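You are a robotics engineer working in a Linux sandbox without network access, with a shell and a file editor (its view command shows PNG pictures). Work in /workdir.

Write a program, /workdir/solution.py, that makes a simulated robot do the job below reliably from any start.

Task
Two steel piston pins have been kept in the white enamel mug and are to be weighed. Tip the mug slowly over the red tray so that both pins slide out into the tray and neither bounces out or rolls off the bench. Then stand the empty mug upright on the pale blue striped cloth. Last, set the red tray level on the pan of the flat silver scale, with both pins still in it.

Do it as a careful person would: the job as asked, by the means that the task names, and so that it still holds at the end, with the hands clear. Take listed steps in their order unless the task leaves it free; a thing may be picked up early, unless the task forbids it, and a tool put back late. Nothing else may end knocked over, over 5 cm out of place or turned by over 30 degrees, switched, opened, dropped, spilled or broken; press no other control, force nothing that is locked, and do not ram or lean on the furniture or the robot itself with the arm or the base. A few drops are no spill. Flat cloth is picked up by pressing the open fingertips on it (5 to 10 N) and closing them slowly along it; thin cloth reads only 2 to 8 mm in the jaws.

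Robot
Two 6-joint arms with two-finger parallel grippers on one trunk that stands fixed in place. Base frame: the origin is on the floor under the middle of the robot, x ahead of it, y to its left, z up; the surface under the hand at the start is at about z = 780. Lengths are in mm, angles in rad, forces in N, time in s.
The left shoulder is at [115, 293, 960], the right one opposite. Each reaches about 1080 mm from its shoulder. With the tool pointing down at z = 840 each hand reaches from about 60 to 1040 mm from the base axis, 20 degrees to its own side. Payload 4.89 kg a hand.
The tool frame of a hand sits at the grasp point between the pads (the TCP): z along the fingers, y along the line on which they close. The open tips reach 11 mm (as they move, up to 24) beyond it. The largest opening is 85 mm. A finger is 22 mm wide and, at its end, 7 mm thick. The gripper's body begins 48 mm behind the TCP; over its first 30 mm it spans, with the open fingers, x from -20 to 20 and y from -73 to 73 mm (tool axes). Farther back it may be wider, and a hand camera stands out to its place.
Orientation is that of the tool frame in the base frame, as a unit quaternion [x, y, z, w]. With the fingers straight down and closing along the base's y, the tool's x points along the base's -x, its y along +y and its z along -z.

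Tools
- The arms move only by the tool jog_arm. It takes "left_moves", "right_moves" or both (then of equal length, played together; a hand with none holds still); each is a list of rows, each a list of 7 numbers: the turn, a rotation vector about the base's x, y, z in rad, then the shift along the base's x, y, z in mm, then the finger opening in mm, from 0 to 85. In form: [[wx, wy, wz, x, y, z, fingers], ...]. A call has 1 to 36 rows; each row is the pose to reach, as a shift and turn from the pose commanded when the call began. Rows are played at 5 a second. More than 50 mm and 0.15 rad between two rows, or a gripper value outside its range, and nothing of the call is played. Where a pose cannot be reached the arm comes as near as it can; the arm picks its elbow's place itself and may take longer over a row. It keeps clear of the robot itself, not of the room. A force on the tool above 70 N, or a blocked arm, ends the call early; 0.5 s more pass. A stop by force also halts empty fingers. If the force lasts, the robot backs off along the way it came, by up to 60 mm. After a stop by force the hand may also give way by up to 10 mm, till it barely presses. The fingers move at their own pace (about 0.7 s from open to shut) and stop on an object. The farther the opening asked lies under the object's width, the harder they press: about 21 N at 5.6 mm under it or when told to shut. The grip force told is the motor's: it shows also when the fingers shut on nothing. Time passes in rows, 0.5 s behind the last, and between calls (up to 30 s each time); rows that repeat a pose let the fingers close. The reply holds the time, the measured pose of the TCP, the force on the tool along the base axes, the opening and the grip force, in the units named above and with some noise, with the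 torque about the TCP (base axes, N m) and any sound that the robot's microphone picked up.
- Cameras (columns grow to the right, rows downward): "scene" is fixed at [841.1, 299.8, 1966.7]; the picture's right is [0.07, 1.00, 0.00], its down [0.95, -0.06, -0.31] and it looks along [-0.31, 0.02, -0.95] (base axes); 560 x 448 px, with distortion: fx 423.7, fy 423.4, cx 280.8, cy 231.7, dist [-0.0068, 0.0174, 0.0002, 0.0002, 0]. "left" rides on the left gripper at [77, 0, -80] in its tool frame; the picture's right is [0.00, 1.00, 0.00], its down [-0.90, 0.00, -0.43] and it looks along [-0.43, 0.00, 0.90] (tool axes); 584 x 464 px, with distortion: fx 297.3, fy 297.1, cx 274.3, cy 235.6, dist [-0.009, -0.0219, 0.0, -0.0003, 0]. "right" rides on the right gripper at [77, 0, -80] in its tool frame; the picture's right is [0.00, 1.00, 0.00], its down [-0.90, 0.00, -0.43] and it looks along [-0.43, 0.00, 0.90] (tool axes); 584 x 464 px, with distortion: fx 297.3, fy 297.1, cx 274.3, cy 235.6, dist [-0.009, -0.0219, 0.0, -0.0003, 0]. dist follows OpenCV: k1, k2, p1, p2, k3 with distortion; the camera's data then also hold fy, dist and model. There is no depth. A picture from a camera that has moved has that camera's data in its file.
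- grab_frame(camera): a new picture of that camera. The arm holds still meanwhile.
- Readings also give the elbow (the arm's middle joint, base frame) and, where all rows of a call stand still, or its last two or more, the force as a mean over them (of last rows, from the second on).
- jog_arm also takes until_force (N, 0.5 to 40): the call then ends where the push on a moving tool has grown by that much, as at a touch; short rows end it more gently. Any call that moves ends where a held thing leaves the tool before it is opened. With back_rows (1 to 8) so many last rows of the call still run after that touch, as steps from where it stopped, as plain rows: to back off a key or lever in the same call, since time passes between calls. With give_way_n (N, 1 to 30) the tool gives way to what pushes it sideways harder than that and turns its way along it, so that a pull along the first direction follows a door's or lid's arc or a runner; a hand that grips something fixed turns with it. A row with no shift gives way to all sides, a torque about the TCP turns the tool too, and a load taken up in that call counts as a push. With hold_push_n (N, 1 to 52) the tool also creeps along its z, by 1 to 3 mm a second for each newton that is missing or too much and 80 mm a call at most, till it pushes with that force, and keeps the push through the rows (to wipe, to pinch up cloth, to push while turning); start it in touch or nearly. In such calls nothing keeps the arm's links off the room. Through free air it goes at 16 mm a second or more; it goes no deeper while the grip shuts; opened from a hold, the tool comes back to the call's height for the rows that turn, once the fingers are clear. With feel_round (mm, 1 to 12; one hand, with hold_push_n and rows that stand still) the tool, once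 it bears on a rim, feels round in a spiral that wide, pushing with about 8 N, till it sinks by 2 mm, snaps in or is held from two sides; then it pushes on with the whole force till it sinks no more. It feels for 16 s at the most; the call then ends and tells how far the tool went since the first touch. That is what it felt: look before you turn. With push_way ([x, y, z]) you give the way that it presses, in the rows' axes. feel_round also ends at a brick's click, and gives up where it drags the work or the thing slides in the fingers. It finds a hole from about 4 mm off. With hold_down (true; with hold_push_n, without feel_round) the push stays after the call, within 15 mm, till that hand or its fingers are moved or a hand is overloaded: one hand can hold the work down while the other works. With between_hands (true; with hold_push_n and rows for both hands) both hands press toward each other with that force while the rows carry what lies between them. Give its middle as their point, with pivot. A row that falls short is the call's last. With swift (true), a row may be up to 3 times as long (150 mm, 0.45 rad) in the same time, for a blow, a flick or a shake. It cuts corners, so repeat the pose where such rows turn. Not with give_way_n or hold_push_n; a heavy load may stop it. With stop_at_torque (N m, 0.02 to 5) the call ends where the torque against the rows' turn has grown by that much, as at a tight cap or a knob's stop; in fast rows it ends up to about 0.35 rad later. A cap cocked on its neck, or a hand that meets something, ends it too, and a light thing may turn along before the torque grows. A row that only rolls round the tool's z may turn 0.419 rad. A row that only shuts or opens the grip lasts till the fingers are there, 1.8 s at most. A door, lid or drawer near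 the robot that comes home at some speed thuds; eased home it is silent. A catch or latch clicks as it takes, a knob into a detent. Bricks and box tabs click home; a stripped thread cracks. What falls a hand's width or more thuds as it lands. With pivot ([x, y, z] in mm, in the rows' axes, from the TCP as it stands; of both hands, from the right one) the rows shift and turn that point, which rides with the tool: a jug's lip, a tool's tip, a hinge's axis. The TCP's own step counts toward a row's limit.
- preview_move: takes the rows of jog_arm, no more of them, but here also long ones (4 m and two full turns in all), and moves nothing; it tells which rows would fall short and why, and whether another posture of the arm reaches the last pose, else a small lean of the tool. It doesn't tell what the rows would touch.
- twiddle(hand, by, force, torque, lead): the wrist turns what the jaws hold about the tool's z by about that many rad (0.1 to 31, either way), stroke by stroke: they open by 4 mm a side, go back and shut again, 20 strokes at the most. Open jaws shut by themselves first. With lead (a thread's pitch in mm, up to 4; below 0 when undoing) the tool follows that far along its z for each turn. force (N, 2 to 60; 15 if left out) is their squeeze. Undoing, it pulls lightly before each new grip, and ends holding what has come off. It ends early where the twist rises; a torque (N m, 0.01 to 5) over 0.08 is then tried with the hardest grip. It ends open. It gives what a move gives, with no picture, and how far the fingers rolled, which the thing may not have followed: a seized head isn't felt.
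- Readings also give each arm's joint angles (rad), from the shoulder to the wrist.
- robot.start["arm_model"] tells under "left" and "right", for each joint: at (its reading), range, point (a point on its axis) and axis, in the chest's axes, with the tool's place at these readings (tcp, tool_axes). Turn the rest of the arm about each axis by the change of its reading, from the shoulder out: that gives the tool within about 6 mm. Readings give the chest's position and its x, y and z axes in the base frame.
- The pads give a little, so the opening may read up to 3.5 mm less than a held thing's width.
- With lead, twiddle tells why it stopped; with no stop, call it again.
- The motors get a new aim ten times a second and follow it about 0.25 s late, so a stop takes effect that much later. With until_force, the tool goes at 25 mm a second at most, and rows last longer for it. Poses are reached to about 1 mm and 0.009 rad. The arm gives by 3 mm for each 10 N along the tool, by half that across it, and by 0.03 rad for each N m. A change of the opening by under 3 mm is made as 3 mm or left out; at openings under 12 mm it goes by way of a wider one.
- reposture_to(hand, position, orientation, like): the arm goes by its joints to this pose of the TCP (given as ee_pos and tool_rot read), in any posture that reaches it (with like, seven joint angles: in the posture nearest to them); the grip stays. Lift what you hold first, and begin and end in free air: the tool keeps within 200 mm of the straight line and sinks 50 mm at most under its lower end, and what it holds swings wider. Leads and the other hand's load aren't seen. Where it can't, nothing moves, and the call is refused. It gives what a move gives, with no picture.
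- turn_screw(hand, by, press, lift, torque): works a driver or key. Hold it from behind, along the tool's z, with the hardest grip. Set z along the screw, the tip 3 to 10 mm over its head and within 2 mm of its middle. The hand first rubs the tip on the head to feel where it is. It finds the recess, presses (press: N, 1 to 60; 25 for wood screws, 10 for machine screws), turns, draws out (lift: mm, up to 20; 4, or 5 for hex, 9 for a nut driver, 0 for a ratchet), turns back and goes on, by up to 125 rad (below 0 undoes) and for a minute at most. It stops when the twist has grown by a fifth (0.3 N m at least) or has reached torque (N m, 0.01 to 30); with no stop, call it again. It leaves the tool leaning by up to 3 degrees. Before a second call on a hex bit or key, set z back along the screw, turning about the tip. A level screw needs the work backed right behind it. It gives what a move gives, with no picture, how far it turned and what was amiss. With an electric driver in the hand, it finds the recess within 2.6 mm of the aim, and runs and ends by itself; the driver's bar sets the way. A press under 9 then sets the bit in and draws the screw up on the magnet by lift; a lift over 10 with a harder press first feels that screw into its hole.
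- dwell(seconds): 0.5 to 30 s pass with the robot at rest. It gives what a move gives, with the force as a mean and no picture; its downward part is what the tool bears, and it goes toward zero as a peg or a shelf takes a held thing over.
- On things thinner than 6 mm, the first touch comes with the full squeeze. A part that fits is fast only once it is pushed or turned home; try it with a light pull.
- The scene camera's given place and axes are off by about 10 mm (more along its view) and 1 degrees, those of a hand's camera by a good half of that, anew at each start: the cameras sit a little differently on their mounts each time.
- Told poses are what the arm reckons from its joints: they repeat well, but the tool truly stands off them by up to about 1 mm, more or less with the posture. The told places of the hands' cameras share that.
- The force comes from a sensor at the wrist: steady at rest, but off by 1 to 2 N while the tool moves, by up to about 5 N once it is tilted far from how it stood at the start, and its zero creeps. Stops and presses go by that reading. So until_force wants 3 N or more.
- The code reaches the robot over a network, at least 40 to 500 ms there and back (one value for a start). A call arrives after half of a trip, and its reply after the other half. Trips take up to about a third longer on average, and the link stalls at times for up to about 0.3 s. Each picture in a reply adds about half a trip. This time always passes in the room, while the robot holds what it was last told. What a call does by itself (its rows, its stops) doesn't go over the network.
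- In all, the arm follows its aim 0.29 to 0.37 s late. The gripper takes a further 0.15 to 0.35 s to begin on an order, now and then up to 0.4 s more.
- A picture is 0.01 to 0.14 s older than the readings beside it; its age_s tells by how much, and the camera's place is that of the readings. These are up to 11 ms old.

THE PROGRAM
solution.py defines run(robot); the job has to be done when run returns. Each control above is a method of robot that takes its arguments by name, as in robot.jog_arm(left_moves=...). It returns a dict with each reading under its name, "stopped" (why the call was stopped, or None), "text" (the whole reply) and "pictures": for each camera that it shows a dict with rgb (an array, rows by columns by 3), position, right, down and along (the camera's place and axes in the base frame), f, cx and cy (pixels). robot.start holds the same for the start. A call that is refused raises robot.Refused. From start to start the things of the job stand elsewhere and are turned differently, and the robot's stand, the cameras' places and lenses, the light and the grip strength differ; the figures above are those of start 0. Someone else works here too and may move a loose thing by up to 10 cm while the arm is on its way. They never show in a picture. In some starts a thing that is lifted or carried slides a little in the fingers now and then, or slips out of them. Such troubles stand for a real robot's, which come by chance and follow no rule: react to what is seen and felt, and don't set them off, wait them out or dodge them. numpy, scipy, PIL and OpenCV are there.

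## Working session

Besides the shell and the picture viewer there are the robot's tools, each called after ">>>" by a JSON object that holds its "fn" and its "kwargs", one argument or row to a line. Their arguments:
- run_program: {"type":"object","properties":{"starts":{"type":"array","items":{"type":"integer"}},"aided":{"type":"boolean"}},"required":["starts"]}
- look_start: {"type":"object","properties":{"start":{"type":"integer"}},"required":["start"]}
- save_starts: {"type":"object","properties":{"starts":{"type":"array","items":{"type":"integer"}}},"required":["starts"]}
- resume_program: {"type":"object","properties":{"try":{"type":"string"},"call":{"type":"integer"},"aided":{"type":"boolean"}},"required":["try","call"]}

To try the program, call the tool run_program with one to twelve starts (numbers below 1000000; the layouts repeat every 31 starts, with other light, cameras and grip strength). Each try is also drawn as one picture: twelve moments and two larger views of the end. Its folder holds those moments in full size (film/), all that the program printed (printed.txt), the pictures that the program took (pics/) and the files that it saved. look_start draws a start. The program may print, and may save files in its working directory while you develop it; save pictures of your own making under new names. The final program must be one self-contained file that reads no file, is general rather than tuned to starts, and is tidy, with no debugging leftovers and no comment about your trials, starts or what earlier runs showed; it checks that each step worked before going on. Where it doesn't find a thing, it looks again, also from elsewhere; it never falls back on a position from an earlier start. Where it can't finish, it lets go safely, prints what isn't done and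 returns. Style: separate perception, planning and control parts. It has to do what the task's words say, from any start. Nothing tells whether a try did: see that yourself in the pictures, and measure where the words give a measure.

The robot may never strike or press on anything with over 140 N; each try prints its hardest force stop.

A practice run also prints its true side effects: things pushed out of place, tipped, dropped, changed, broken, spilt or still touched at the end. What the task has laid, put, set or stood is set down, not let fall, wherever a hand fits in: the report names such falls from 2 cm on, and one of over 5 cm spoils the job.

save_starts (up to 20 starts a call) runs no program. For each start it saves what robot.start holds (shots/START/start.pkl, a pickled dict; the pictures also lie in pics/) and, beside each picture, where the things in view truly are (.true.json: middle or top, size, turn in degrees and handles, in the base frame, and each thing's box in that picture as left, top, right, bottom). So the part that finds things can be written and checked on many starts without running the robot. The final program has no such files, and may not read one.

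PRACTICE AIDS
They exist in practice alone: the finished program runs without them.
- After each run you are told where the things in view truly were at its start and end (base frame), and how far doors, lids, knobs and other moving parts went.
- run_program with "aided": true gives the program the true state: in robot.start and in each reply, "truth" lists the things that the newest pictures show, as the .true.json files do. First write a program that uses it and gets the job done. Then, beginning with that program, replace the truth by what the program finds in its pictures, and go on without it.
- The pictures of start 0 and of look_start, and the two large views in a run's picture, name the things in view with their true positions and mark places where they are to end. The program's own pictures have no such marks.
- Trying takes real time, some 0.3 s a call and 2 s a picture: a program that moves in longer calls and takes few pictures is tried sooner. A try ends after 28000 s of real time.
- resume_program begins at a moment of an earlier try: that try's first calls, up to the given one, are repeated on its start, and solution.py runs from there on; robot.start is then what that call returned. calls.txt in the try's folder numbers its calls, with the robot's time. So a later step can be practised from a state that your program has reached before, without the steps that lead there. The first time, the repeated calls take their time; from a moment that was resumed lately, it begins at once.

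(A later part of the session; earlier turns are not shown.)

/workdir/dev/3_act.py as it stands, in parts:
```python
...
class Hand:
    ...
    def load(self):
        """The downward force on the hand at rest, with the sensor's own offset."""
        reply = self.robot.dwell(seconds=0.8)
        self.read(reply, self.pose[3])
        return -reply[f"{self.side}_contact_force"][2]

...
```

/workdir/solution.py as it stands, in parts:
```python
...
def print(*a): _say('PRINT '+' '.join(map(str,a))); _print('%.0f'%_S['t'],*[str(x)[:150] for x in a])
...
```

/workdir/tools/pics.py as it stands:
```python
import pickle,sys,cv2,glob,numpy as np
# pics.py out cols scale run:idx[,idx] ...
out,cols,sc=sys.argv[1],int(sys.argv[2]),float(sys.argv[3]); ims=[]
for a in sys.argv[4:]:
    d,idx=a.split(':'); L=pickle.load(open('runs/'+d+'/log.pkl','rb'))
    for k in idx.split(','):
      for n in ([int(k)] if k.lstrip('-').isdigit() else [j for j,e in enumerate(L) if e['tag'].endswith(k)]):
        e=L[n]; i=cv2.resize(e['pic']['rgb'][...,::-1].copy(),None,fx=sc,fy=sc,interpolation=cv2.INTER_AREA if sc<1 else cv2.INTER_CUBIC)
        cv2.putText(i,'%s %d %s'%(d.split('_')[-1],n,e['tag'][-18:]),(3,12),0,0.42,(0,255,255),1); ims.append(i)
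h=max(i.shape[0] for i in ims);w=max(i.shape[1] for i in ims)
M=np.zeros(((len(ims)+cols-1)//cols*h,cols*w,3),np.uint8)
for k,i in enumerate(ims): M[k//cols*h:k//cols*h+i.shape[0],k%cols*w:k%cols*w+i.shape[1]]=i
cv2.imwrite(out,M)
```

```bash
cd /workdir && cat dev/1_see.py; cat dev/9_debug.py
```

```text
# ======================================================================================
# Perception
# ======================================================================================

WORKSPACE = np.array([[140.0, -260.0], [1060.0, 1100.0]])
MOUNT_SPREAD = np.array([5.0, 5.0, 12.0, 0.6, 0.6, 0.6])
RIM_FACES_CAMERA = 45.0  # grip pitch; a rim leaning as far to either side of it looks the same

MUG_SHAPE = circle(RIM_EDGE, RIM_LEVEL, 60)[None]
TRAY_SHAPE = np.array([rounded_box(TRAY_FLANGE, 14, TRAY_HEIGHT - 0.4),
                       rounded_box(TRAY_FLANGE, 14, TRAY_HEIGHT - 4.4),
                       rounded_box(TRAY_FOOT - 1, 8, 1)])
SCALE_SHAPE = rounded_box(SCALE_HALF, 21, SCALE_TOP - BENCH - 3)[None]


class Camera:
    """Place and lens of a camera. The mount error is a shift and a turn in its own axes."""

    def __init__(self, picture, mount):
        told = Rotation.from_matrix(np.array([picture[k] for k in ("right", "down", "along")]).T)
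        self.position = picture["position"] + told.apply(mount[:3])
        self.axes = (told * Rotation.from_rotvec(np.radians(mount[3:]))).as_matrix()
        self.focal = np.array([picture["f"], picture.get("fy", picture["f"])])
        self.centre = np.array([picture["cx"], picture["cy"]])
        self.dist = picture.get("dist", np.zeros(5))

    def project(self, points):
        local = (points - self.position) @ self.axes
        x, y = np.moveaxis(local[..., :2] / np.maximum(local[..., 2:], 1.0), -1, 0)
        k1, k2, p1, p2, k3 = self.dist
        r2 = np.minimum(x * x + y * y, 1.9)
        radial = 1 + r2 * (k1 + r2 * (k2 + r2 * k3))
        bent = [x * radial + 2 * p1 * x * y + p2 * (r2 + 2 * x * x),
                y * radial + 2 * p2 * x * y + p1 * (r2 + 2 * y * y)]
        return np.stack(bent, -1) * self.focal + self.centre


class View(Camera):
    """A picture, split into lightness and redness, and where the given convex parts hide it."""

    def __init__(self, picture, mount=None, blockers=()):
        super().__init__(picture, np.zeros(6) if mount is None else mount)
        self.picture = picture
        self.depth_doubt = 30.0 if mount is None else 0.0
        self.rgb = cv2.GaussianBlur(np.asarray(picture["rgb"], np.float32), (0, 0), 0.7)
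        red, green, blue = np.moveaxis(self.rgb, -1, 0)
        self.light = (red + green) / 2 + 8
        self.red = np.maximum(red - np.maximum(green, blue), 0)
        self.red_share = self.red / (red + 15)
        warmth = np.log((np.minimum(red, 1.25 * green) + 8) / (blue + 8))
        self.pale = np.log(green + 8) + 3 * np.clip(warmth, -0.6, 0.3) - 4 * np.maximum(self.red_share - 0.25, 0)
        free = np.full(red.shape, 255, np.uint8)
        for part in blockers:
            ahead = part[(part - self.position) @ self.axes[:, 2] > 5]
            cv2.fillConvexPoly(free, cv2.convexHull(self.project(ahead).astype(np.int32)), 0)
        self.free = cv2.erode(free, np.ones((7, 7)), borderValue=0).astype(np.float32) / 255

    def at(self, channel, points):
        return sample(channel, self.project(points))

    def sees(self, points):
        return self.at(self.free, points) > 0.9


class TopView:
    """A view redrawn as from straight above, true to scale at one height, in a thing's frame."""

    def __init__(self, view, z, bounds=WORKSPACE, step=2.0, frame=Thing(np.zeros(2))):
        self.view, self.step, self.origin = view, step, bounds[0]
        xs, ys = np.meshgrid(*(np.arange(a, b + step / 2, step) for a, b in bounds.T))
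        self.grid = np.stack([xs, ys], -1)
        self.pixels = view.project(frame.to_base(np.dstack([xs, ys, np.full_like(xs, z)])))
        self.seen = self.draw(view.free) > 0.9

    def draw(self, channel):
        return sample(channel, self.pixels)

    def disc(self, outer, inner=-1.0):
        count = int(outer / self.step)
        radius = np.hypot(*np.mgrid[-count:count + 1, -count:count + 1]) * self.step
        return ((radius <= outer) & (radius > inner)).astype(np.uint8)

    def mean(self, image, stencil):
        """The mean of the image under the stencil, for every place of it. Unseen parts count as 0."""
        return cv2.filter2D((image.T * self.seen.T).T, -1, (stencil / stencil.sum()).astype(np.float32),
                            borderType=cv2.BORDER_CONSTANT)

    def search(self, reach, yaws, score):
        """The best place and direction. score gets the points round a place, in the thing's frame."""
        count = int(reach / self.step)
        around = np.dstack(np.mgrid[-count:count + 1, -count:count + 1][::-1]) * self.step
        scores = np.array([score(Thing(np.zeros(2), yaw).to_local(around)) for yaw in yaws])
        turned, row, column = np.unravel_index(scores.argmax(), scores.shape)
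        return Thing(self.grid[row, column], float(yaws[turned])), float(scores.max())


def sample(channel, pixels):
    maps = np.atleast_2d(pixels).astype(np.float32)
    values = cv2.remap(channel, maps.reshape(len(maps), -1, 2), None, cv2.INTER_LINEAR)
    return values.reshape(pixels.shape[:-1] + channel.shape[2:])


def robust_fit(misfit, start, expected, spread, outlier):
    """Values that make the pixel misfits small, held loosely to what is expected."""
    values = start
    for _ in range(6):
        error = misfit(values)
        slopes = np.stack([misfit(values + step) - error for step in np.diag(spread / 1000)], 1) * 1000
        weighted = slopes.T / (1 + (error / outlier) ** 2) / 4
        gradient = weighted @ error + (values - expected) / spread
        values = values - spread * np.linalg.solve(weighted @ slopes + np.eye(len(values)), gradient)
    return values


@dataclass
class Sighting:
    """A model's outline laid on the edges in a picture."""
    picture: dict
    outline: Callable
    values: np.ndarray
    spread: np.ndarray
    chosen: tuple = ()
    edges: np.ndarray = None
    normals: np.ndarray = None
    visible: float = 0.0
    match: float = 0.0

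    def misfit(self, camera, values):
        return np.sum((camera.project(self.outline(values)[self.chosen]) - self.edges) * self.normals, 1)

    def thing(self):
        return Thing(self.values[:2].copy(), self.values[2])

    def firmness(self, camera):
        """How many edge points hold the outline in the direction in which it is held least."""
        normals = self.normals[np.abs(self.misfit(camera, self.values)) < 2]
        return np.linalg.eigvalsh(normals.T @ normals)[0]


def fit_outline(view, channel, outline, guess, spread, reaches):
    """Move a model until its outline lies where the channel falls off outward.

    outline(values) gives closed curves, one above the other; the outermost in the picture counts.
    """
    guess = np.array(guess, float)
    fit = Sighting(view.picture, outline, guess, spread)
    for reach in reaches:
        curves = view.project(outline(fit.values))
        normals = (np.roll(curves[0], -1, 0) - np.roll(curves[0], 1, 0))[:, ::-1] * [1, -1]
        normals /= np.linalg.norm(normals, axis=1)[:, None] + 1e-9
        normals *= np.sign(np.sum(normals * (curves[0] - curves[0].mean(0))))
        index = np.arange(len(normals))
        layer = np.sum(curves * normals, -1).argmax(0)
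        steps = np.arange(-reach - 1, reach + 1.1, 0.25)
        lines = curves[layer, index][:, None] + steps[:, None] * normals[:, None]
        profile = sample(channel, lines)
        fall = profile[:, :-8] - profile[:, 8:]
        visible = sample(view.free, lines).min(1) > 0.9
        good = visible & (fall.max(1) > 5)
        if good.sum() < 12:
            return Sighting(view.picture, outline, guess, spread)
        fit.chosen, fit.normals = (layer[good], index[good]), normals[good]
        fit.edges = lines[index, fall.argmax(1) + 4][good]
        fit.values = robust_fit(lambda values: fit.misfit(view, values), fit.values, guess, spread, reach / 3)
    fit.visible = visible.mean()
    fit.match = np.sum(np.abs(fit.misfit(view, fit.values)) < 0.75 * reaches[-1]) / visible.sum()
    return fit


def fit_standing(view, channel, shape, guess, reaches, surface=BENCH, yaw_spread=30.0, height_spread=0.0):
    """Fit place, direction and height of a thing that stands level."""
    def outline(values):
        return Thing(values[:2], values[2]).to_base(shape) + values[3] * Z

    return fit_outline(view, channel, outline, np.r_[guess.xy, guess.yaw, surface],
                       np.array([50, 50, yaw_spread, height_spread]) + 1e-3, reaches)


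def calibrate(sightings):
    """The mount error with which all sightings show the mug at one place, and the worst misfit."""
    def misfits(values):
        return [one.misfit(Camera(one.picture, values[:6]), np.r_[values[6:], 0, BENCH]) for one in sightings]

    start = np.r_[np.zeros(6), sightings[-1].values[:2]]
    values = robust_fit(lambda v: np.concatenate(misfits(v)), start, start, np.r_[MOUNT_SPREAD, 50, 50], 2.0)
    return values[:6], max(np.median(np.abs(misfit)) for misfit in misfits(values))


def rim_contrast(view, place):
    """How much darker the mug's rim is than its lining, for each way that place() puts the mug."""
    lining, rim = (place(circle(RIM_EDGE + out, RIM_LEVEL, 36)) for out in (-1.5, 1.5))
    contrast = np.log((view.at(view.light, lining) + 1) / (view.at(view.light, rim) + 1))
    return (np.clip(contrast, -0.1, 0.35) * view.sees(rim)).mean(1)


def sight_mug(view, xy, span=24.0):
    """The rim of the mug standing near this place, or None."""
    across = np.arange(-span, span + 0.1, 1.5)
    depths = np.arange(-view.depth_doubt, view.depth_doubt + 0.1, 6.0)
    places = grid(across, across, depths) + np.r_[xy, BENCH]
    best = places[rim_contrast(view, lambda rim: rim + places[:, None]).argmax()]
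    fit = fit_standing(view, view.light, MUG_SHAPE, Thing(best[:2]), (3, 2), best[2], 0.0, view.depth_doubt)
    return fit if fit.match > 0.75 and fit.visible > 0.6 else None


def sight_held_mug(view, pose, last):
    """How the mug sits in the fingers, from its rim; None if the rim is not there."""
    def place(points, values):
        x, y, z, pitch = np.moveaxis(values[..., None, :], -1, 0)
        along, up = points[:, 0] - x, points[:, 2] - z
        cos, sin = np.cos(np.radians(pitch)), np.sin(np.radians(pitch))
        tool = np.broadcast_arrays(along * cos + up * sin, y - points[:, 1], along * sin - up * cos)
        return from_tool(np.stack(tool, -1), pose)

    def fit_from(start):
        return fit_outline(view, view.light, lambda values: place(MUG_SHAPE[0], values)[None],
                           start, np.array([10, 3, 10, 10]), (10, 8, 6, 4, 3))

    def merit(fit):
        return fit.match * (fit.visible > 0.5 and fit.values[3] > RIM_FACES_CAMERA)

    best = fit_from(np.r_[last.tcp, last.pitch])
    if merit(best) < 0.9:
        grips = grid(np.arange(-36, 6, 2.0), [0], np.arange(38, 82, 2.0), np.arange(49, 110, 3.0))
        order = np.argsort(-rim_contrast(view, lambda rim: place(rim, grips)))
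        best = max([best] + [fit_from(grips[k]) for k in order[:12:3]], key=merit)
    return MugGrip(best.values[:3] * [1, 0, 1], best.values[3], last.handle) if merit(best) > 0.8 else None


def mug_is_empty(view, pose, grip):
    """Whether the lower wall of the tipped mug is smooth, with no pin lying on it."""
    arc = 36.0 * direction(np.arange(-60, 61, 2.0))
    wall = np.array([np.c_[arc, np.full(len(arc), z)] for z in range(30, 64, 3)])
    light = np.log(view.at(view.light, from_tool(mug_in_tool(wall, grip), pose)) + 1)
    return np.median(np.abs(light[:, 2:] - light[:, :-2]).max(1)) < 0.35


def handle_direction(view, xy):
    """The direction in which a bright strap stands out from the mug, and how clearly."""
    across = np.array([-14, -11, -5, -2.5, 0, 2.5, 5, 11, 14])
    strap = np.array([[[r, y, BENCH + z] for y in across] for r, z in HANDLE_OUTLINE[1:4]])
    yaws = np.arange(-180, 180, 1.5)
    points = np.einsum("aij,rwj->arwi", Rotation.from_euler("z", yaws, True).as_matrix(), strap) + np.r_[xy, 0]
    light = np.log(view.at(view.light, points) + 1).mean(1)
    beside = np.maximum(light[:, :2].mean(1), light[:, -2:].mean(1))
    contrast = (light[:, 2:-2].mean(1) - beside) * view.sees(points).all((1, 2))
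    return yaws[contrast.argmax()], contrast.max()


def find_mug(view, last, cloth=None):
    """The upright mug seen from above, or None. On the pale cloth its handle need not show."""
    fit = sight_mug(view, last.xy, 24.0 if view.depth_doubt else 120.0)
    if fit is None:
        return None
    mug = Thing(fit.values[:2], last.yaw)
    yaw, contrast = handle_direction(view, mug.xy)
    if contrast > 0.3:
        return replace(mug, yaw=yaw)
    return mug if cloth is not None and mug.distance(cloth) < CLOTH_HALF + 70 else None


def mug_guesses(view):
    """Places where a pale disc of the mug's size stands on plain ground, the likeliest first."""
    top = TopView(view, BENCH + RIM_LEVEL, step=3.0)
    pale, seen = top.draw(view.pale), top.seen.astype(np.float32)

    def mean(outer, inner):
        ring = top.disc(outer, inner).astype(np.float32)
        return cv2.filter2D(pale * seen, -1, ring) / (cv2.filter2D(seen, -1, ring) + 1)

    response = (mean(38, 22) - mean(58, 46)) * cv2.erode(top.seen.astype(np.uint8), top.disc(36))
    peaks = (response == cv2.dilate(response, top.disc(40))) & (response > 0.2)
    scored = [max((mug_likeness(view, xy + shift) for shift in towards_rim(view, xy)), key=lambda e: e[0])
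              for xy in top.grid[peaks]]
    return [Thing(xy) for score, xy in sorted(scored, key=lambda entry: -entry[0])[:3] if score > 0.1]


def towards_rim(view, xy):
    """Shifts from the middle of the mug's outline toward its rim, which leans away in a picture."""
    lean = (xy - view.position[:2]) * MUG_HEIGHT / (view.position[2] - BENCH)
    return [lean * share for share in (0.0, 0.25, 0.5)]


def mug_likeness(view, xy):
    """How well a pale round body with a handle stands out from the ground at this place."""
    def ring(radius, z):
        return circle(radius, BENCH + z, 36) + np.r_[xy, 0]

    body = np.vstack([ring(MUG_RADIUS + 9, MUG_HEIGHT), ring(MUG_RADIUS + 9, 0)])
    around = cv2.convexHull(view.project(body).astype(np.float32))[:, 0]
    around = around[sample(view.free, around) > 0.9]
    if len(around) < 20:
        return 0.0, xy
    low, high = np.percentile(sample(view.pale, around), (25, 85))
    inside = np.vstack([ring(22, RIM_LEVEL), ring(32, RIM_LEVEL)])
    step = np.percentile(view.at(view.pale, inside), 15) - high
    if step < 0:
        return 0.0, xy
    return min(step / (high - low + 0.3), 1.5) * handle_direction(view, xy)[1], xy


def tray_guess(view, last=None, surface=BENCH):
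    """Where the tray covers the most red and the least else, or None. Part of it may be hidden."""
    top = TopView(view, surface + TRAY_HEIGHT - 5, around(last, 260), 4.0)
    evidence = np.where(top.draw(view.red_share) > 0.3, 1.0, -1.0).astype(np.float32)
    moved = 0 if last is None else np.linalg.norm(top.grid - last.xy, axis=-1) * 1e-4
    tray, cover = top.search(135, np.arange(0, 180, 5),
                             lambda points: top.mean(evidence, box_distance(points, TRAY_FLANGE) < 0) - moved)
    if last is not None:
        tray.yaw = last.yaw + wrap(tray.yaw - last.yaw, 180)
    return tray if cover > 0.2 else None


def sight_tray(view, guess, surface=BENCH):
    """The tray by its outline near the guess, or None unless a side and an end of it show."""
    redness = 200 * np.clip(view.red_share, 0.15, 0.35)
    rough = fit_standing(view, redness, TRAY_SHAPE, guess, (14, 7, 4), surface)
    fit = fit_standing(view, view.red, TRAY_SHAPE, rough.thing(), (3, 2.5), surface)
    return fit.thing() if fit.match > 0.7 and fit.firmness(view) > 6 else None


def find_tray(view, last=None, surface=BENCH):
    guess = tray_guess(view, last, surface)
    return guess and sight_tray(view, guess, surface)


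def around(thing, reach):
    return WORKSPACE if thing is None else thing.xy + np.array([[-reach], [reach]])


def bright_rectangle(view, z, half, last=None):
    """Where something of this size is brighter than its ground on every side. One may be hidden."""
    top = TopView(view, z, around(last, 260), 4.0)
    light = np.log(top.draw(view.light) + 1)
    light_and_share = np.dstack([light, np.ones_like(light)])

    def weakest_side(points):
        steps = []
        for axis, sign in product((0, 1), (1, -1)):
            beside = np.abs(points[..., 1 - axis]) < half[1 - axis] - 20
            out = sign * points[..., axis] - half[axis]
            inner, outer = (top.mean(light_and_share, beside & (np.abs(out - middle) < 7)) for middle in (-9, 9))
            step = inner[..., 0] / (inner[..., 1] + 1e-4) - outer[..., 0] / (outer[..., 1] + 1e-4)
            steps.append(np.where(np.minimum(inner[..., 1], outer[..., 1]) > 0.25, step, np.inf))
        hidden = np.isinf(steps).sum(0)
        return np.minimum(np.min(steps, 0), 3) * np.select([hidden == 0, hidden == 1], [1.0, 0.8])

    yaws = np.arange(0, 90 if half[0] == half[1] else 180, 6)
    return top.search(np.linalg.norm(half) + 5, yaws, weakest_side)


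def stripes(view, thing):
    """How strongly fine lines vary the colour over the middle of a thing."""
    top = TopView(view, BENCH + 1, np.array([[-60.0, -60.0], [60.0, 60.0]]), 2.0, thing)
    red = np.log(top.draw(view.rgb)[..., 0] + 8)
    fine = np.ma.array(red - cv2.medianBlur(red, 5), mask=~top.seen)
    return max(np.ma.median(fine, axis).std() for axis in (0, 1))


def find_cloth(view, last=None):
    cloth, contrast = bright_rectangle(view, BENCH + 1, np.full(2, CLOTH_HALF), last)
    striped = max(stripes(view, replace(cloth, yaw=cloth.yaw + off)) for off in (-6, -3, 0, 3, 6))
    return cloth if contrast > 0.45 and striped > 0.008 else None


def sight_scale(view, guess):
    """The scale by its outline near the guess, or None unless a corner of it shows."""
    fit = fit_standing(view, view.light, SCALE_SHAPE, guess, (8, 4, 2.5))
    return fit.thing() if fit.match > 0.62 and fit.firmness(view) > 2.5 else None


def find_scale(view, last=None):
    """The scale, its x axis pointing from the end with the tare button toward the pan; or None."""
    guess, contrast = bright_rectangle(view, SCALE_TOP, SCALE_HALF, last)
    scale = sight_scale(view, guess) if contrast > 0.5 else None
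    if scale is None:
        return None

    def button_darkness(turned):
        button, lid = (np.median(view.at(view.light, turned.to_base(
            np.vstack([circle(radius, SCALE_TOP, 8) for radius in radii]) + np.r_[TARE_BUTTON, 0])))
            for radii in ((4, 7), (15, 17)))
        return np.log((lid + 1) / (button + 1))

    scale = max((scale, replace(scale, yaw=scale.yaw + 180)), key=button_darkness)
    return scale if button_darkness(scale) > 0.05 else None


def find_pins(view, tray, surface=BENCH):
    """The pins in the tray, in the tray's frame: first those that lie, then any that stands on end."""
    top = TopView(view, surface + TRAY_FLOOR + PIN_RADIUS + 5, np.array([-TRAY_INSIDE, TRAY_INSIDE]), 1.5, tray)
    share = top.draw(view.red_share)
    steel = np.clip(1.6 - 2 * share / np.percentile(share[top.seen], 60), 0, 1).astype(np.float32)
    pins = []
    for on_end in (False, False, True, True):
        if len(pins) == 2:
            break
        half = np.array([PIN_RADIUS if on_end else PIN_LENGTH / 2, PIN_RADIUS])
        pin, cover = top.search(40, np.arange(0, 180, 6), lambda points: (
            top.mean(steel, box_distance(points, half - [2, 5]) < 0)
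            - 0.3 * top.mean(steel, np.abs(box_distance(points, half) - 1) < 2.5)))
        if cover > 0.5:
            pins.append(Pin(pin.xy, pin.yaw, on_end))
            steel[box_distance(pin.to_local(top.grid), half) < 10 * on_end] = 0
    return pins


def clutter_beside(view, tray, side):
    """How uneven the bench looks just outside one long wall of the tray."""
    strip = tray.to_base(grid(np.arange(-70, 71, 7), side * np.arange(86, 130, 4), [BENCH]))
    light = np.log(view.at(view.light, strip) + 1)[view.sees(strip)]
    return float(np.ptp(np.percentile(light, (5, 95)))) if len(light) > 30 else 0.0


# ---- development trace (not part of the final program) ----
import pickle as _pk, sys as _sys, time as _time
_LOG=[]; _S={'known':{}, 't':0}
def _fmt(v):
    if isinstance(v,Pin) and v.on_end: return '(%.0f,%.0f,END)'%(*v.xy,)
    if isinstance(v,Thing): return '(%.0f,%.0f,y%.0f)'%(*v.xy,v.yaw)
    if isinstance(v,MugGrip): return 'G(%.0f,%.0f,p%.0f,h%.0f)'%(v.tcp[0],v.tcp[2],v.pitch,v.handle)
    if isinstance(v,Sighting): return 'S(%.1f,%.1f,z%.0f m%.2f)'%(*v.values[:2],v.values[3],v.match)
    if isinstance(v,TrayGrip): return 'TG(a%.0f s%d sw%.0f p%.0f)'%(v.along,v.side,v.swing,v.pitch)
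    if isinstance(v,Pour): return 'Pour(h%.0f sp%d)'%(v.heading,v.spin)
    if isinstance(v,(list,tuple)):
        if len(v) and isinstance(v[-1],np.ndarray) and v[-1].shape==(6,) and isinstance(v,list): return 'R%d%s'%(len(v),v[-1].round().astype(int).tolist())
        return '['+' '.join(_fmt(x) for x in v)+']'
    if isinstance(v,np.ndarray): return str(v.round(1).tolist())
    if isinstance(v,float): return '%.2f'%v
    return str(v)
_TR=[]
def _say(s): _TR.append('%6.1f %s'%(_S['t'],s))
def _wrap(name):
    f=globals()[name]
    def g(*a,**k):
        t=_time.process_time(); r=f(*a,**k); t=_time.process_time()-t
        _say('   %s -> %s%s'%(name,_fmt(r),' (%.1fs)'%t if t>1 else '')); return r
    globals()[name]=g
for _n in 'sight_mug sight_held_mug handle_direction_ mug_guesses tray_guess sight_tray find_cloth sight_scale find_scale find_mug find_pins clutter_beside calibrate plan_mug_grasp plan_pour plan_standing plan_look_past_mug mug_is_empty plan_tray_grasp'.split():
    if _n in globals(): _wrap(_n)
class _Robot:
    def __init__(s,r): s.r=r; s.start=r.start; s.Refused=r.Refused; s.n=0
    def __getattr__(s,name):
        def f(**k):
            rep=getattr(s.r,name)(**k); s.n+=1
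            if 'time_s' in rep: _S['t']=rep['time_s']
            fr=_sys._getframe(1); names=[]
            while fr:
                if fr.f_code.co_name in ('attempt','run'): break
                if fr.f_code.co_name not in ('look','look_whole','play','move','<lambda>','<genexpr>','locate','look_at'): names.append(fr.f_code.co_name)
                fr=fr.f_back
            tag='/'.join(names[::-1][-3:])
            if name=='grab_frame':
                tr=rep.get('truth',[]); t=''
                pins=[x for x in tr if 'piston pin' in x['name']]
                for x in tr:
                    _S['known'][x['name']]=x
                    if any(q in x['name'] for q in ('mug','red reject','piston pin','rag','scale pan')):
                        t+=' %s%s'%(x['name'].split()[-1],[int(round(v)) for v in x.get('centre',x.get('top'))]+[int(x[q]) for q in('yaw','tilt') if q in x])
                if pins: _S['known']['pins']=pins
                j=_S['job']
                _LOG.append(dict(tag=tag,n=s.n,cam=k['camera'],pic=rep['pictures'][k['camera']],truth=tr,known=dict(_S['known']),pose=j.hand.pose.copy(),opening=j.hand.width,mount=j.scout.mount,grip=j.mug.grip and vars(j.mug.grip)))
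                _say('#%d pic%d %s %s w%.1f%s'%(s.n,len(_LOG)-1,tag,j.hand.pose.round().astype(int).tolist(),j.hand.width,t.replace(', ',',')))
            elif name=='dwell': _say('#%d dwell %s F%s T%s w%.1f'%(s.n,tag,rep['left_contact_force'],rep['left_ft_torque'],rep['left_grip_width']))
            elif rep.get('stopped'): _say('#%d STOP %s %s w%.1f z%.1f'%(s.n,tag,rep['stopped'][:110],rep['left_grip_width'],rep['left_ee_pos'][2]))
            for l in rep['text'].split('\n'):
                if 'sound' in l or 'heard' in l: _say('#%d SOUND %s %s'%(s.n,tag,l[:120]))
            return rep
        return f
_print=print
def print(*a): _say('PRINT '+' '.join(map(str,a))); _print('%.0f'%_S['t'],*[str(x)[:150] for x in a])
def run(robot):
    try:
        _S['job']=job=Job(_Robot(robot)); job.run()
    finally:
        _pk.dump(_LOG,open('log.pkl','wb')); open('trace.txt','w').write('\n'.join(_TR)+'\n')
```

```bash
cd /workdir && cat tools/tr.sh; ls runs | tail -15; cat runs/018_start44/printed.txt; tools/tr.sh 018_start44 25 80
```

```text
#!/bin/sh
# tr.sh run [from] [to] : compact trace
awk -v a=${2:-0} -v b=${3:-9999} '$1>=a && $1<=b' runs/$1/trace.txt | grep -v -E "clutter_beside|find_mug|find_scale" | sed -E 's/ rag\[[^]]*\]//; s/ pan\[[^]]*\]//; s/stopped in row ([0-9]+) \(left hand\): the force on the tool changed.* w/TOUCH r\1 w/; s/, /,/g; s/sight_held_mug/held/; s/ +/ /g; s#[a-z_]+/([a-z_]+/[a-z_]+)#\1#' | awk '{ if ($2 ~ /^#/ || $2=="PRINT") printf "\n%s", $0; else { $1=""; printf " |%s", $0 } } END {print ""}' | sed 's/ -> /=/g'
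017_start36
017_start37
017_start38
017_start39
017_start40
018_start41
018_start42
018_start43
018_start44
018_start45
018_start46
018_start47
018_start48
018_start49
018_start50
78 Setback: the hand fell short of its aim.
81 While letting go: the hand fell short of its aim.
84 While letting go: the hand fell short of its aim.
86 While letting go: the hand fell short of its aim.
86 Not done: tipping the pins into the tray; standing the mug on the cloth; setting the tray on the scale.

 26.6 #9 pic3 prepare/survey [365,391,966,250,12,0] w85.1 | sight_mug=S(343.3,333.1,z781 m1.00) | calibrate=[[5.5,3.0,1.7,0.2,0.3,0.1] 0.22]
 29.7 #11 pic4 locate_tray/inspect [355,586,996,255,11,0] w85.1 | tray_guess=(340,536,y75) | sight_tray=(341,537,y77)
 32.6 #13 pic5 take/locate_mug [345,395,1016,270,12,0] w85.1 | sight_mug=S(338.3,337.9,z780 m1.00) | plan_mug_grasp=[G(-6,53,p56,h0) R3[338,410,878,270,56,0]]
 37.6 #16 pic6 pour/take [338,409,878,270,56,-1] w85.1 | sight_mug=S(339.0,337.1,z780 m1.00)
 42.9 #19 pic7 take/close_on [339,343,833,271,56,-1] w85.1 | held=G(-5,52,p56,h0)
 49.2 #23 pic8 close_on/watch [339,343,919,270,56,0] w80.1 | held=G(-6,52,p56,h0) | plan_pour=[Pour(h257 sp-15) R3[337,522,965,246,0,0]]
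 58.1 #26 pic9 hover_over_tray/watch [338,522,965,247,0,0] w80.1 | held=G(-10,59,p53,h0) | tray_guess=(337,537,y80) | sight_tray=(341,537,y77) | mug_is_empty=False
 62.6 #28 pic10 tip/watch [355,588,906,246,-33,-18] w80.1 | held=G(-9,58,p53,h0)
 65.2 #30 pic11 tip/watch [353,583,874,245,-41,-20] w80.1 | held=G(-9,58,p53,h0)
 69.9 #32 pic12 tip/watch [352,574,867,243,-49,-23] w80.1 | held=G(-8,58,p54,h0)
 75.2 #34 pic13 tip/watch [350,566,879,239,-58,-27] w80.1 | held=G(-8,57,p54,h0)
 78.1 PRINT Setback: the hand fell short of its aim.
 79.6 #36 dwell let_go/load F[-0.9,1.0,-1.5] T[-0.12,-0.09,-0.13] w80.1 | plan_standing=[R4[343,344,922,239,54,0] 80]
```

```bash
cd /workdir && ls runs/018_start44 runs/018_start44/film; tail -8 runs/018_start44/calls.txt | cut -c1-1500
```

```text
runs/018_start44:
calls.txt
film
film.png
log.pkl
pics
printed.txt
solution.py
trace.txt

runs/018_start44/film:
00_0s.png
01_5s.png
02_21s.png
03_27s.png
04_33s.png
05_38s.png
06_49s.png
07_58s.png
08_65s.png
09_75s.png
10_86s.png
11_86s.png
34 75.5 s grab_frame
35 78.1 s jog_arm
36 79.6 s dwell
37 80.8 s jog_arm
38 82.4 s dwell
39 83.5 s jog_arm
40 85.1 s dwell
41 86.2 s jog_arm
```

```bash
cd /workdir && cat > /tmp/probe_a.py <<'EOF'

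import pickle
def run(robot):
    s = robot.start
    print(s['text'][:1500])
    r = robot.dwell(seconds=0.5)
    print(r['text'][:1200])
    st = pickle.load(open('/workdir/shots/0/start.pkl','rb'))
    print(st['arm_model']['left']['range'])
    print(robot.preview_move(left_moves=[[0,0,0,0,0,30,0],[0,0,0,0,0,60,0]])['text'])
EOF
cat dev/0_head.py dev/1_see.py dev/2_plan.py dev/3_act.py /tmp/probe_a.py > solution.py; cat build.sh
```

```text
#!/bin/sh
cd /workdir
if [ "$1" = dev ]; then cat dev/0_head.py dev/1_see.py dev/2_plan.py dev/3_act.py dev/9_debug.py > solution.py
else cat dev/0_head.py dev/1_see.py dev/2_plan.py dev/3_act.py > solution.py; fi
python3 -c "import solution" && wc -l solution.py
```

>>> {"fn": "resume_program", "kwargs": {
  "try": "018_start44",
  "call": 35
}}

```text
start 44: the program ran to its end; ended at 80 s after 2 calls; force stops 0; side effects: mug tipped; mug is still touched; picture: runs/019_start44/film.png
truly, at the start (base frame, mm): enamel mug middle [340.0, 325.0, 820.0], turned -90.0 degrees; red reject tray middle [342.0, 539.0, 802.0], turned 77.0 degrees; steel piston pin middle [324.0, 340.0, 817.0], turned -90.0 degrees; steel piston pin middle [356.0, 340.0, 817.0], turned -90.0 degrees; cotton rag middle [363.0, 98.0, 781.0], its own corners [[256.0, 195.0, 781.0], [264.0, -3.0, 781.0], [463.0, 5.0, 781.0], [455.0, 202.0, 781.0]], 100% lying open; bench scale pan top [818.0, 325.0, 798.0], turned -90.0 degrees; red stop knob middle [538.0, 459.0, 852.0], slid to 0.0 (shut 0.0, open 7.0); green start button middle [538.0, 525.0, 826.0], slid to -0.0 (shut 0.0, open 2.0); extractor switch middle [535.0, 392.0, 834.0], turned to 40.0 degrees (shut -40.0, open 40.0); grade dial middle [535.0, 328.0, 834.0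], turned to -45.0 degrees (shut -45.0, open 45.0); blue reset button middle [538.0, 269.0, 826.0], slid to -0.0 (shut 0.0, open 2.0)
truly, at the end (base frame, mm): enamel mug middle [350.0, 593.0, 871.0], turned 109.0 degrees; red reject tray middle [343.0, 539.0, 802.0], turned 77.0 degrees; steel piston pin middle [351.0, 535.0, 797.0], turned 167.0 degrees; steel piston pin middle [382.0, 525.0, 797.0], turned 156.0 degrees; cotton rag middle [363.0, 98.0, 781.0], its own corners [[256.0, 195.0, 781.0], [264.0, -3.0, 781.0], [463.0, 5.0, 781.0], [455.0, 202.0, 781.0]], 100% lying open; bench scale pan top [818.0, 325.0, 798.0], turned -90.0 degrees; green start button middle [538.0, 525.0, 826.0], slid to -0.0 (shut 0.0, open 2.0); red stop knob middle [538.0, 459.0, 852.0], slid to 0.0 (shut 0.0, open 7.0); extractor switch middle [535.0, 392.0, 834.0], turned to 40.0 degrees (shut -40.0, open 40.0); grade dial middle [535.0, 328.0, 834.0], turned to -45.0 degrees (shut -45.0, open 45.0); computer mouse middle [685.0, 500.0, 802.0], turned -78.0 degrees; blue reset button middle [538.0, 269.0, 826.0], slid to -0.0 (shut 0.0, open 2.0); dark piston middle [657.0, 763.0, 822.0], turned 28.0 degrees; blue mouse mat middle [725.0, 543.0, 781.0], turned -78.0 degrees; small cleaning brush middle [640.0, 300.0, 797.0], turned -90.0 degrees; silver piston middle [783.0, 610.0, 821.0], turned -30.0 degrees
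truly, parts that move: red stop knob slides from 0 (shut) to 7 (open) mm: 0 at the start, 0 to 0 on the way, 0 at the end; green start button slides from 0 (shut) to 2 (open) mm: -0 at the start, -0 to -0 on the way, -0 at the end; extractor switch turns from -40 (shut) to 40 (open) degrees: 40 at the start, 40 to 40 on the way, 40 at the end; grade dial turns from -45 (shut) to 45 (open) degrees: -45 at the start, -45 to -45 on the way, -45 at the end; blue reset button slides from 0 (shut) to 2 (open) mm: -0 at the start, -0 to -0 on the way, -0 at the end; bench scale tare button slides from 0 (shut) to 2 (open) mm: -0 at the start, -0 to -0 on the way, -0 at the end
time_s: 78.1
left_ee_pos: [348.9, 563.8, 881.8]
left_tool_rot: [-0.518, 0.674, 0.419, 0.318]
left_contact_force: [-0.9, 1.1, -1.7]
left_ft_torque: [-0.09, -0.08, -0.12]
left_grip_width: 80.1
left_gripper_force: 31.0
left_joint angles: [-0.218, 0.45, 0.0, 2.716, 3.569, 2.635, 0.853]
left_elbow: [242.0, 452.9, 1343.0]
left hand out of reach, approached as far as the arm can: row 7 (row 7: the arm would meet the robot's body; short by 4.0 mm and 0.035 rad)
right_ee_pos: [419.7, -419.8, 1179.9]
right_tool_rot: [0.0, 1.0, 0.0, -0.001]
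right_contact_force: [-0.1, -0.1, -0.8]
right_ft_torque: [-0.02, 0.0, 0.04]
right_grip_width: 85.1
right_gripper_force: 0.1
right_joint angles: [-0.38, -0.367, 0.0, 1.772, 1.403, 1.571, -0.38]
right_elbow: [-78.8, -357.2, 1357.0]
left joints allow a turn about the tool's z of: [2.618, -2.094]
chest position: [0.1, 0.0, 960.0]
chest axes: [[1.0, 0.0, 0.0], [0.0, 1.0, 0.0], [0.0, 0.0, 1.0]]
time_s: 79.3
left_ee_pos: [348.9, 563.8, 881.8]
left_tool_rot: [-0.518, 0.674, 0.419, 0.318]
left_contact_force: [-0.6, 1.2, -1.5]
left_mean force: [-0.67, 0.98, -1.66]
left_ft_torque: [-0.13, -0.07, -0.09]
left_grip_width: 80.1
left_gripper_force: 31.2
left_joint angles: [-0.218, 0.45, 0.0, 2.716, 3.569, 2.635, 0.853]
left_elbow: [242.0, 452.9, 1343.0]
right_ee_pos: [419.7, -419.8, 1179.9]
right_tool_rot: [0.0, 1.0, 0.0, -0.001]
right_contact_force: [0.0, -0.3, -0.8]
right_mean force: [0.11, -0.2, -0.72]
right_ft_torque: [0.02, -0.01, 0.04]
right_grip_width: 85.1
right_gripper_force: 0.0
right_joint angles: [-0.38, -0.367, 0.0, 1.772, 1.403, 1.571, -0.38]
right_elbow: [-78.8, -357.2, 1357.0]
chest position: [0.1, 0.0, 960.0]
chest axes: [[1.0, 0.0, 0.0], [0.0, 1.0, 0.0], [0.0, 0.0, 1.0]]
[[-2.96706, 2.96706], [-1.65806, 1.95477], [0.0, 0.0], [0.03491, 2.86234], [-1.15192, 4.76475], [-2.96706, 2.96706], [-3.05433, 3.05433]]
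left hand would fall short: row 1, 2 (row 1: the arm would meet the robot's body; short by 30.0 mm and 0.0 rad; no clear posture reaches the last pose from here; it does with the tool turned by [-0.227, -0.052, -0.122] rad about the base axes)
```

```bash
cd /workdir && cat runs/018_start41/printed.txt; tools/tr.sh 018_start41 75 400 | cut -c1-330 | head -70
```

```text
104 Setback: stopped in row 6 (left hand): the held thing left the tool; the commanded pose is now the measured one.
190 Setback: the mug has left its place.
196 While letting go: the hand fell short of its aim.
200 While letting go: the hand fell short of its aim.
204 Setback: the mug was not found.
213 Setback: the mug was not found.
222 Setback: the mug was not found.
231 Setback: the mug was not found.
240 Not done: standing the mug on the cloth; setting the tray on the scale.

 75.6 #31 pic11 tip/watch [267,845,879,334,-29,0] w80.0 | held=G(-14,54,p65,h0)
 80.1 #33 pic12 tip/watch [276,841,873,334,-38,0] w80.0 | held=G(-13,54,p65,h0)
 84.8 #35 pic13 tip/watch [286,836,872,335,-49,0] w80.0 | held=G(-13,54,p66,h0)
 95.0 #39 pic14 tip/watch [326,817,965,334,0,0] w80.0 | held=G(-14,54,p65,h0) | mug_is_empty=True | plan_look_past_mug=R4[368,438,930,270,50,0]
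 104.5 #41 STOP stand_on_cloth stopped in row 6 (left hand): the held thing left the tool; the commanded pose is now the measured one w35.5 z937.2
 104.5 PRINT Setback: stopped in row 6 (left hand): the held thing left the tool; the commanded pose is now the measured one.
 106.1 #42 dwell let_go/load F[-1.2,0.7,1.7] T[0.16,-0.03,0.15] w0.0
 111.9 #46 pic15 stands_on_cloth/locate_mug [360,576,1097,270,12,0] w85.2 | sight_mug=None
 117.1 #48 pic16 locate_mug/wide_views [430,400,1200,180,0,0] w85.2 | mug_guesses=[(524,37,y0)]
 121.9 #50 pic17 stands_on_cloth/locate_mug [524,96,1096,270,12,0] w85.2 | sight_mug=None
 121.9 #51 pic18 locate_mug/wide_views [524,96,1096,270,12,0] w85.2 | mug_guesses=[(563,-29,y0) (784,847,y0) (659,819,y0)]
 125.8 #53 pic19 stands_on_cloth/locate_mug [562,31,1096,270,12,0] w85.2 | sight_mug=None
 133.7 #55 pic20 stands_on_cloth/locate_mug [742,888,1097,315,11,0] w85.2 | sight_mug=S(686.7,935.9,z780 m0.97)
 137.8 #57 pic21 stands_on_cloth/locate_mug [659,879,1096,270,12,1] w85.2 | sight_mug=S(659.0,813.7,z780 m1.00) | find_cloth=None
 145.0 #59 pic22 stands_on_cloth/locate_cloth [368,208,1067,270,11,0] w85.2 | find_cloth=(364,148,y0)
 151.3 #61 pic23 take/locate_mug [659,873,1016,270,12,0] w85.2 | sight_mug=S(659.0,813.2,z780 m0.90)
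 156.8 #63 pic24 locate_mug/wide_views [430,400,1201,180,0,0] w85.2 | mug_guesses=[(524,37,y0) (473,652,y0)]
 161.4 #65 pic25 take/locate_mug [524,96,1016,270,12,0] w85.2 | sight_mug=None
 167.3 #67 pic26 take/locate_mug [473,711,1016,270,12,0] w85.2 | sight_mug=None
 167.3 #68 pic27 locate_mug/wide_views [473,711,1016,270,12,0] w85.2 | mug_guesses=[(784,847,y0) (659,819,y0)]
 173.1 #70 pic28 take/locate_mug [763,902,1016,290,11,0] w85.2 | sight_mug=S(686.7,936.0,z780 m0.81)
 176.7 #72 pic29 take/locate_mug [666,993,1016,290,11,0] w85.2 | sight_mug=S(686.0,934.2,z780 m0.88) | plan_mug_grasp=[G(-5,51,p68,h36) R5[741,877,861,134,68,0]]
 190.5 #76 pic30 stand_on_cloth/take [742,876,862,133,68,0] w85.2 | sight_mug=None
 190.5 PRINT Setback: the mug has left its place.
 192.7 #77 dwell let_go/load F[1.3,-0.2,0.8] T[-0.16,-0.05,0.04] w85.2
 196.1 PRINT While letting go: the hand fell short of its aim.
 197.7 #80 dwell let_go/load F[0.9,3.7,0.5] T[-0.05,-0.02,0.13] w85.2
 200.1 PRINT While letting go: the hand fell short of its aim.
 201.8 #82 dwell let_go/load F[0.1,0.8,-0.8] T[-0.03,0.06,0.02] w85.2
 204.5 #85 pic31 locate_mug/wide_views [768,841,950,134,68,-1] w85.2 | mug_guesses=[]
 204.5 #86 pic32 locate_mug/wide_views [768,841,950,134,68,-1] w85.2 | mug_guesses=[]
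 204.5 #87 pic33 locate_mug/wide_views [768,841,950,134,68,-1] w85.2 | mug_guesses=[]
 204.5 #88 pic34 locate_mug/wide_views [768,841,950,134,68,-1] w85.2 | mug_guesses=[]
 204.5 PRINT Setback: the mug was not found.
 210.5 #89 dwell let_go/load F[-0.2,1.2,-0.8] T[-0.08,0.02,0.01] w85.2
 213.2 #92 pic35 locate_mug/wide_views [768,841,950,134,68,-1] w85.2 | mug_guesses=[]
 213.2 #93 pic36 locate_mug/wide_views [768,841,950,134,68,-1] w85.2 | mug_guesses=[]
 213.2 #94 pic37 locate_mug/wide_views [768,841,950,134,68,-1] w85.2 | mug_guesses=[]
 213.2 #95 pic38 locate_mug/wide_views [768,841,950,134,68,-1] w85.2 | mug_guesses=[]
 213.2 PRINT Setback: the mug was not found.
 219.7 #96 dwell let_go/load F[-0.2,1.2,-1.2] T[-0.04,0.06,0.01] w85.2
 222.3 #99 pic39 locate_mug/wide_views [768,841,950,134,68,-1] w85.2 | mug_guesses=[]
 222.3 #100 pic40 locate_mug/wide_views [768,841,950,134,68,-1] w85.2 | mug_guesses=[]
 222.3 #101 pic41 locate_mug/wide_views [768,841,950,134,68,-1] w85.2 | mug_guesses=[]
 222.3 #102 pic42 locate_mug/wide_views [768,841,950,134,68,-1] w85.2 | mug_guesses=[]
 222.3 PRINT Setback: the mug was not found.
 228.5 #103 dwell let_go/load F[-0.1,1.2,-0.6] T[-0.1,0.01,0.03] w85.2
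 231.2 #106 pic43 locate_mug/wide_views [768,841,950,134,68,-1] w85.2 | mug_guesses=[]
 231.2 #107 pic44 locate_mug/wide_views [768,841,950,134,68,-1] w85.2 | mug_guesses=[]
 231.2 #108 pic45 locate_mug/wide_views [768,841,950,134,68,-1] w85.2 | mug_guesses=[]
 231.2 #109 pic46 locate_mug/wide_views [768,841,950,134,68,-1] w85.2 | mug_guesses=[]
 231.2 PRINT Setback: the mug was not found.
 237.4 #110 dwell let_go/load F[-0.2,1.3,-1.0] T[-0.07,0.04,0.03] w85.2
 240.1 PRINT Not done: standing the mug on the cloth; setting the tray on the scale.
```

View /workdir/runs/018_start41/film.png

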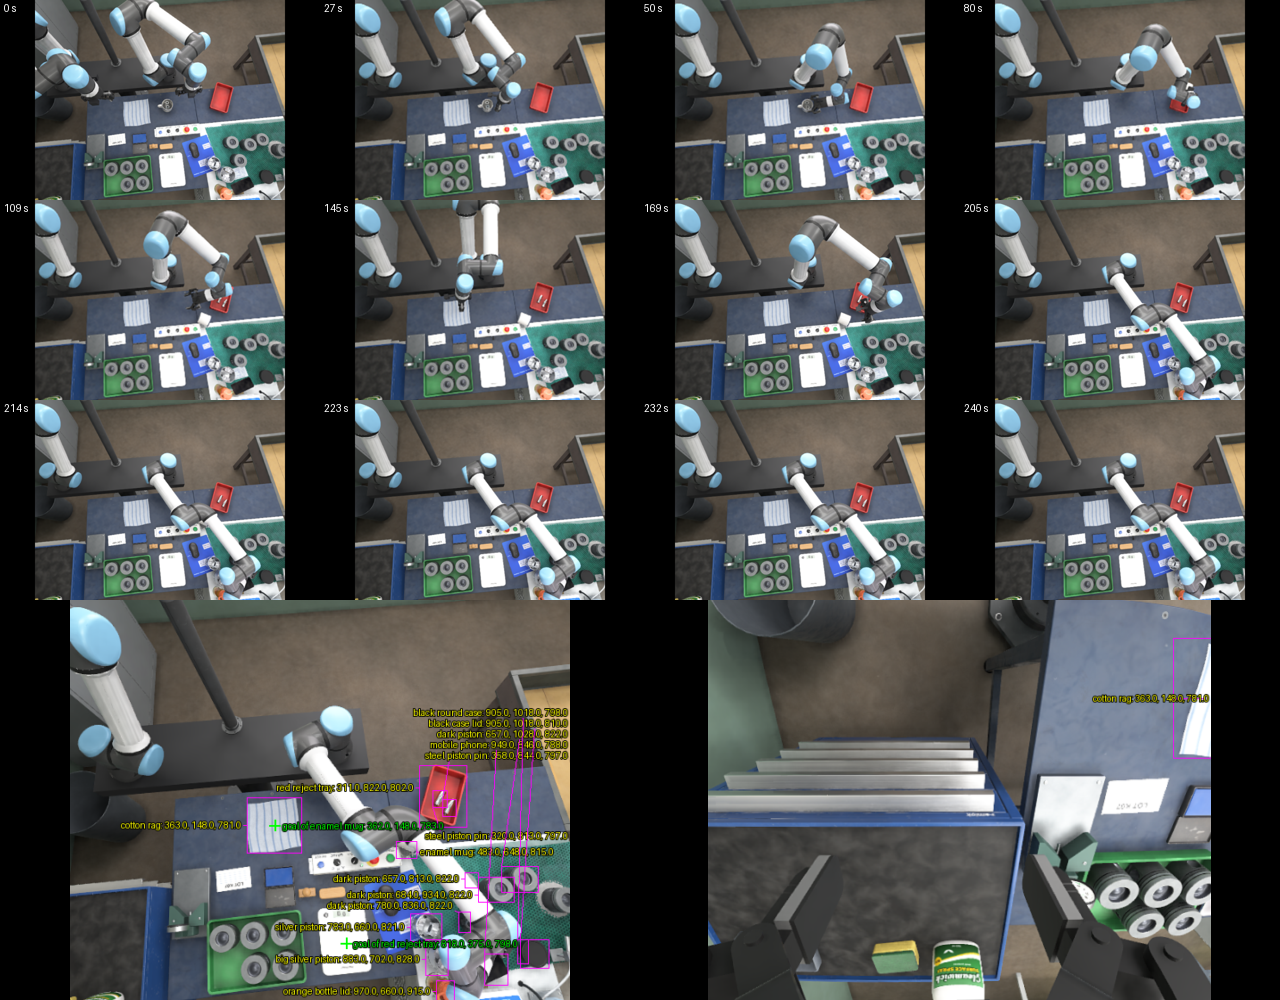

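```bash
cd /workdir && python3 tools/pics.py a.png 3 0.8 018_start41:15,16,26,21,29,5 && cat tools/load.py
```

```text
import pickle,glob,json,sys,time
from scipy.optimize import least_squares
exec(open('dev/0_head.py').read()+open('dev/1_see.py').read()+open('dev/2_plan.py').read())
np.set_printoptions(precision=1,suppress=True,linewidth=220)
def blockers(e):
    if e['cam']=='scene' or e.get('pose') is None: return []
    return [from_tool(p,e['pose']) for p in gripper_parts(e['opening'])]
def shots():
    for s in range(20):
        st=pickle.load(open(f'shots/{s}/start.pkl','rb')); k={}
        for f in glob.glob(f'shots/{s}/pics/*.true.json'):
            d=json.load(open(f)); d=d if isinstance(d,list) else d['things']
            for t in d: k[t['name']]=t
        for cam in ('scene','left'):
            pose=None if cam=='scene' else np.r_[st['left_ee_pos'],180,0,0]
            yield dict(run='s%d'%s,tag='start',cam=cam,pic=st['pictures'][cam],known=k,pose=pose,opening=85)
def logs(pat='runs/008*'):
    for d in sorted(x[:-8] for x in glob.glob(pat+'/log.pkl')):
        for e in pickle.load(open(d+'/log.pkl','rb')):
            e['run']=d.split('_start')[-1]; yield e
def true_mug(e):
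    t=e['known']['enamel mug']; return Thing(np.array(t['centre'][:2])-15.3*direction(t['yaw']),t['yaw'])
def true_tray(e):
    t=e['known'].get('red reject tray'); return t and Thing(np.array(t['centre'][:2]),t['yaw'])
```

View /workdir/view/a.png

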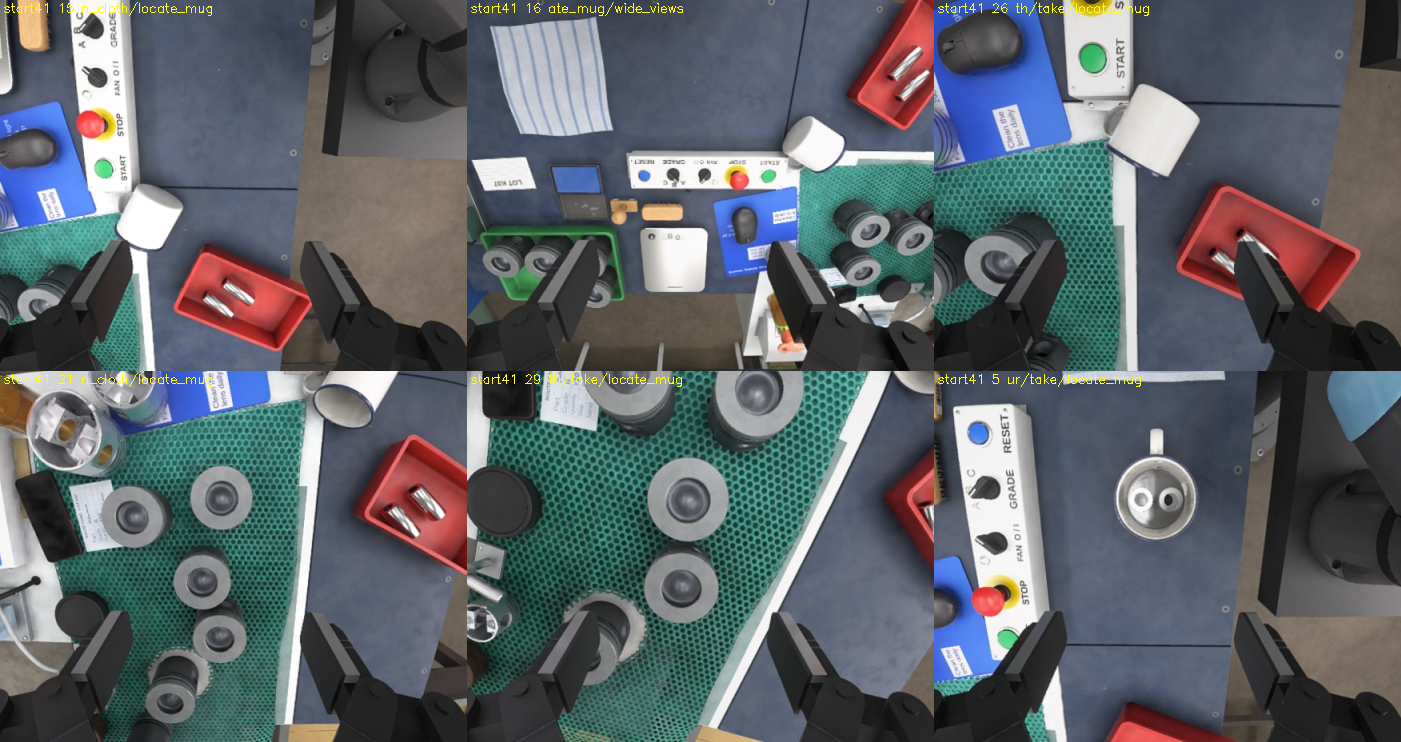

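```bash
cd /workdir && cat tools/pics.py; ls -t view | head -3; ls *.png 2>/dev/null
```

```text
import pickle,sys,cv2,glob,numpy as np
# pics.py out cols scale run:idx[,idx] ...
out,cols,sc=sys.argv[1],int(sys.argv[2]),float(sys.argv[3]); ims=[]
for a in sys.argv[4:]:
    d,idx=a.split(':'); L=pickle.load(open('runs/'+d+'/log.pkl','rb'))
    for k in idx.split(','):
      for n in ([int(k)] if k.lstrip('-').isdigit() else [j for j,e in enumerate(L) if e['tag'].endswith(k)]):
        e=L[n]; i=cv2.resize(e['pic']['rgb'][...,::-1].copy(),None,fx=sc,fy=sc,interpolation=cv2.INTER_AREA if sc<1 else cv2.INTER_CUBIC)
        cv2.putText(i,'%s %d %s'%(d.split('_')[-1],n,e['tag'][-18:]),(3,12),0,0.42,(0,255,255),1); ims.append(i)
h=max(i.shape[0] for i in ims);w=max(i.shape[1] for i in ims)
M=np.zeros(((len(ims)+cols-1)//cols*h,cols*w,3),np.uint8)
for k,i in enumerate(ims): M[k//cols*h:k//cols*h+i.shape[0],k%cols*w:k%cols*w+i.shape[1]]=i
cv2.imwrite(out,M)
a.png
b.png
a.png
```

```bash
cd /workdir && mv a.png view/a.png
```

```text
(no output)
```

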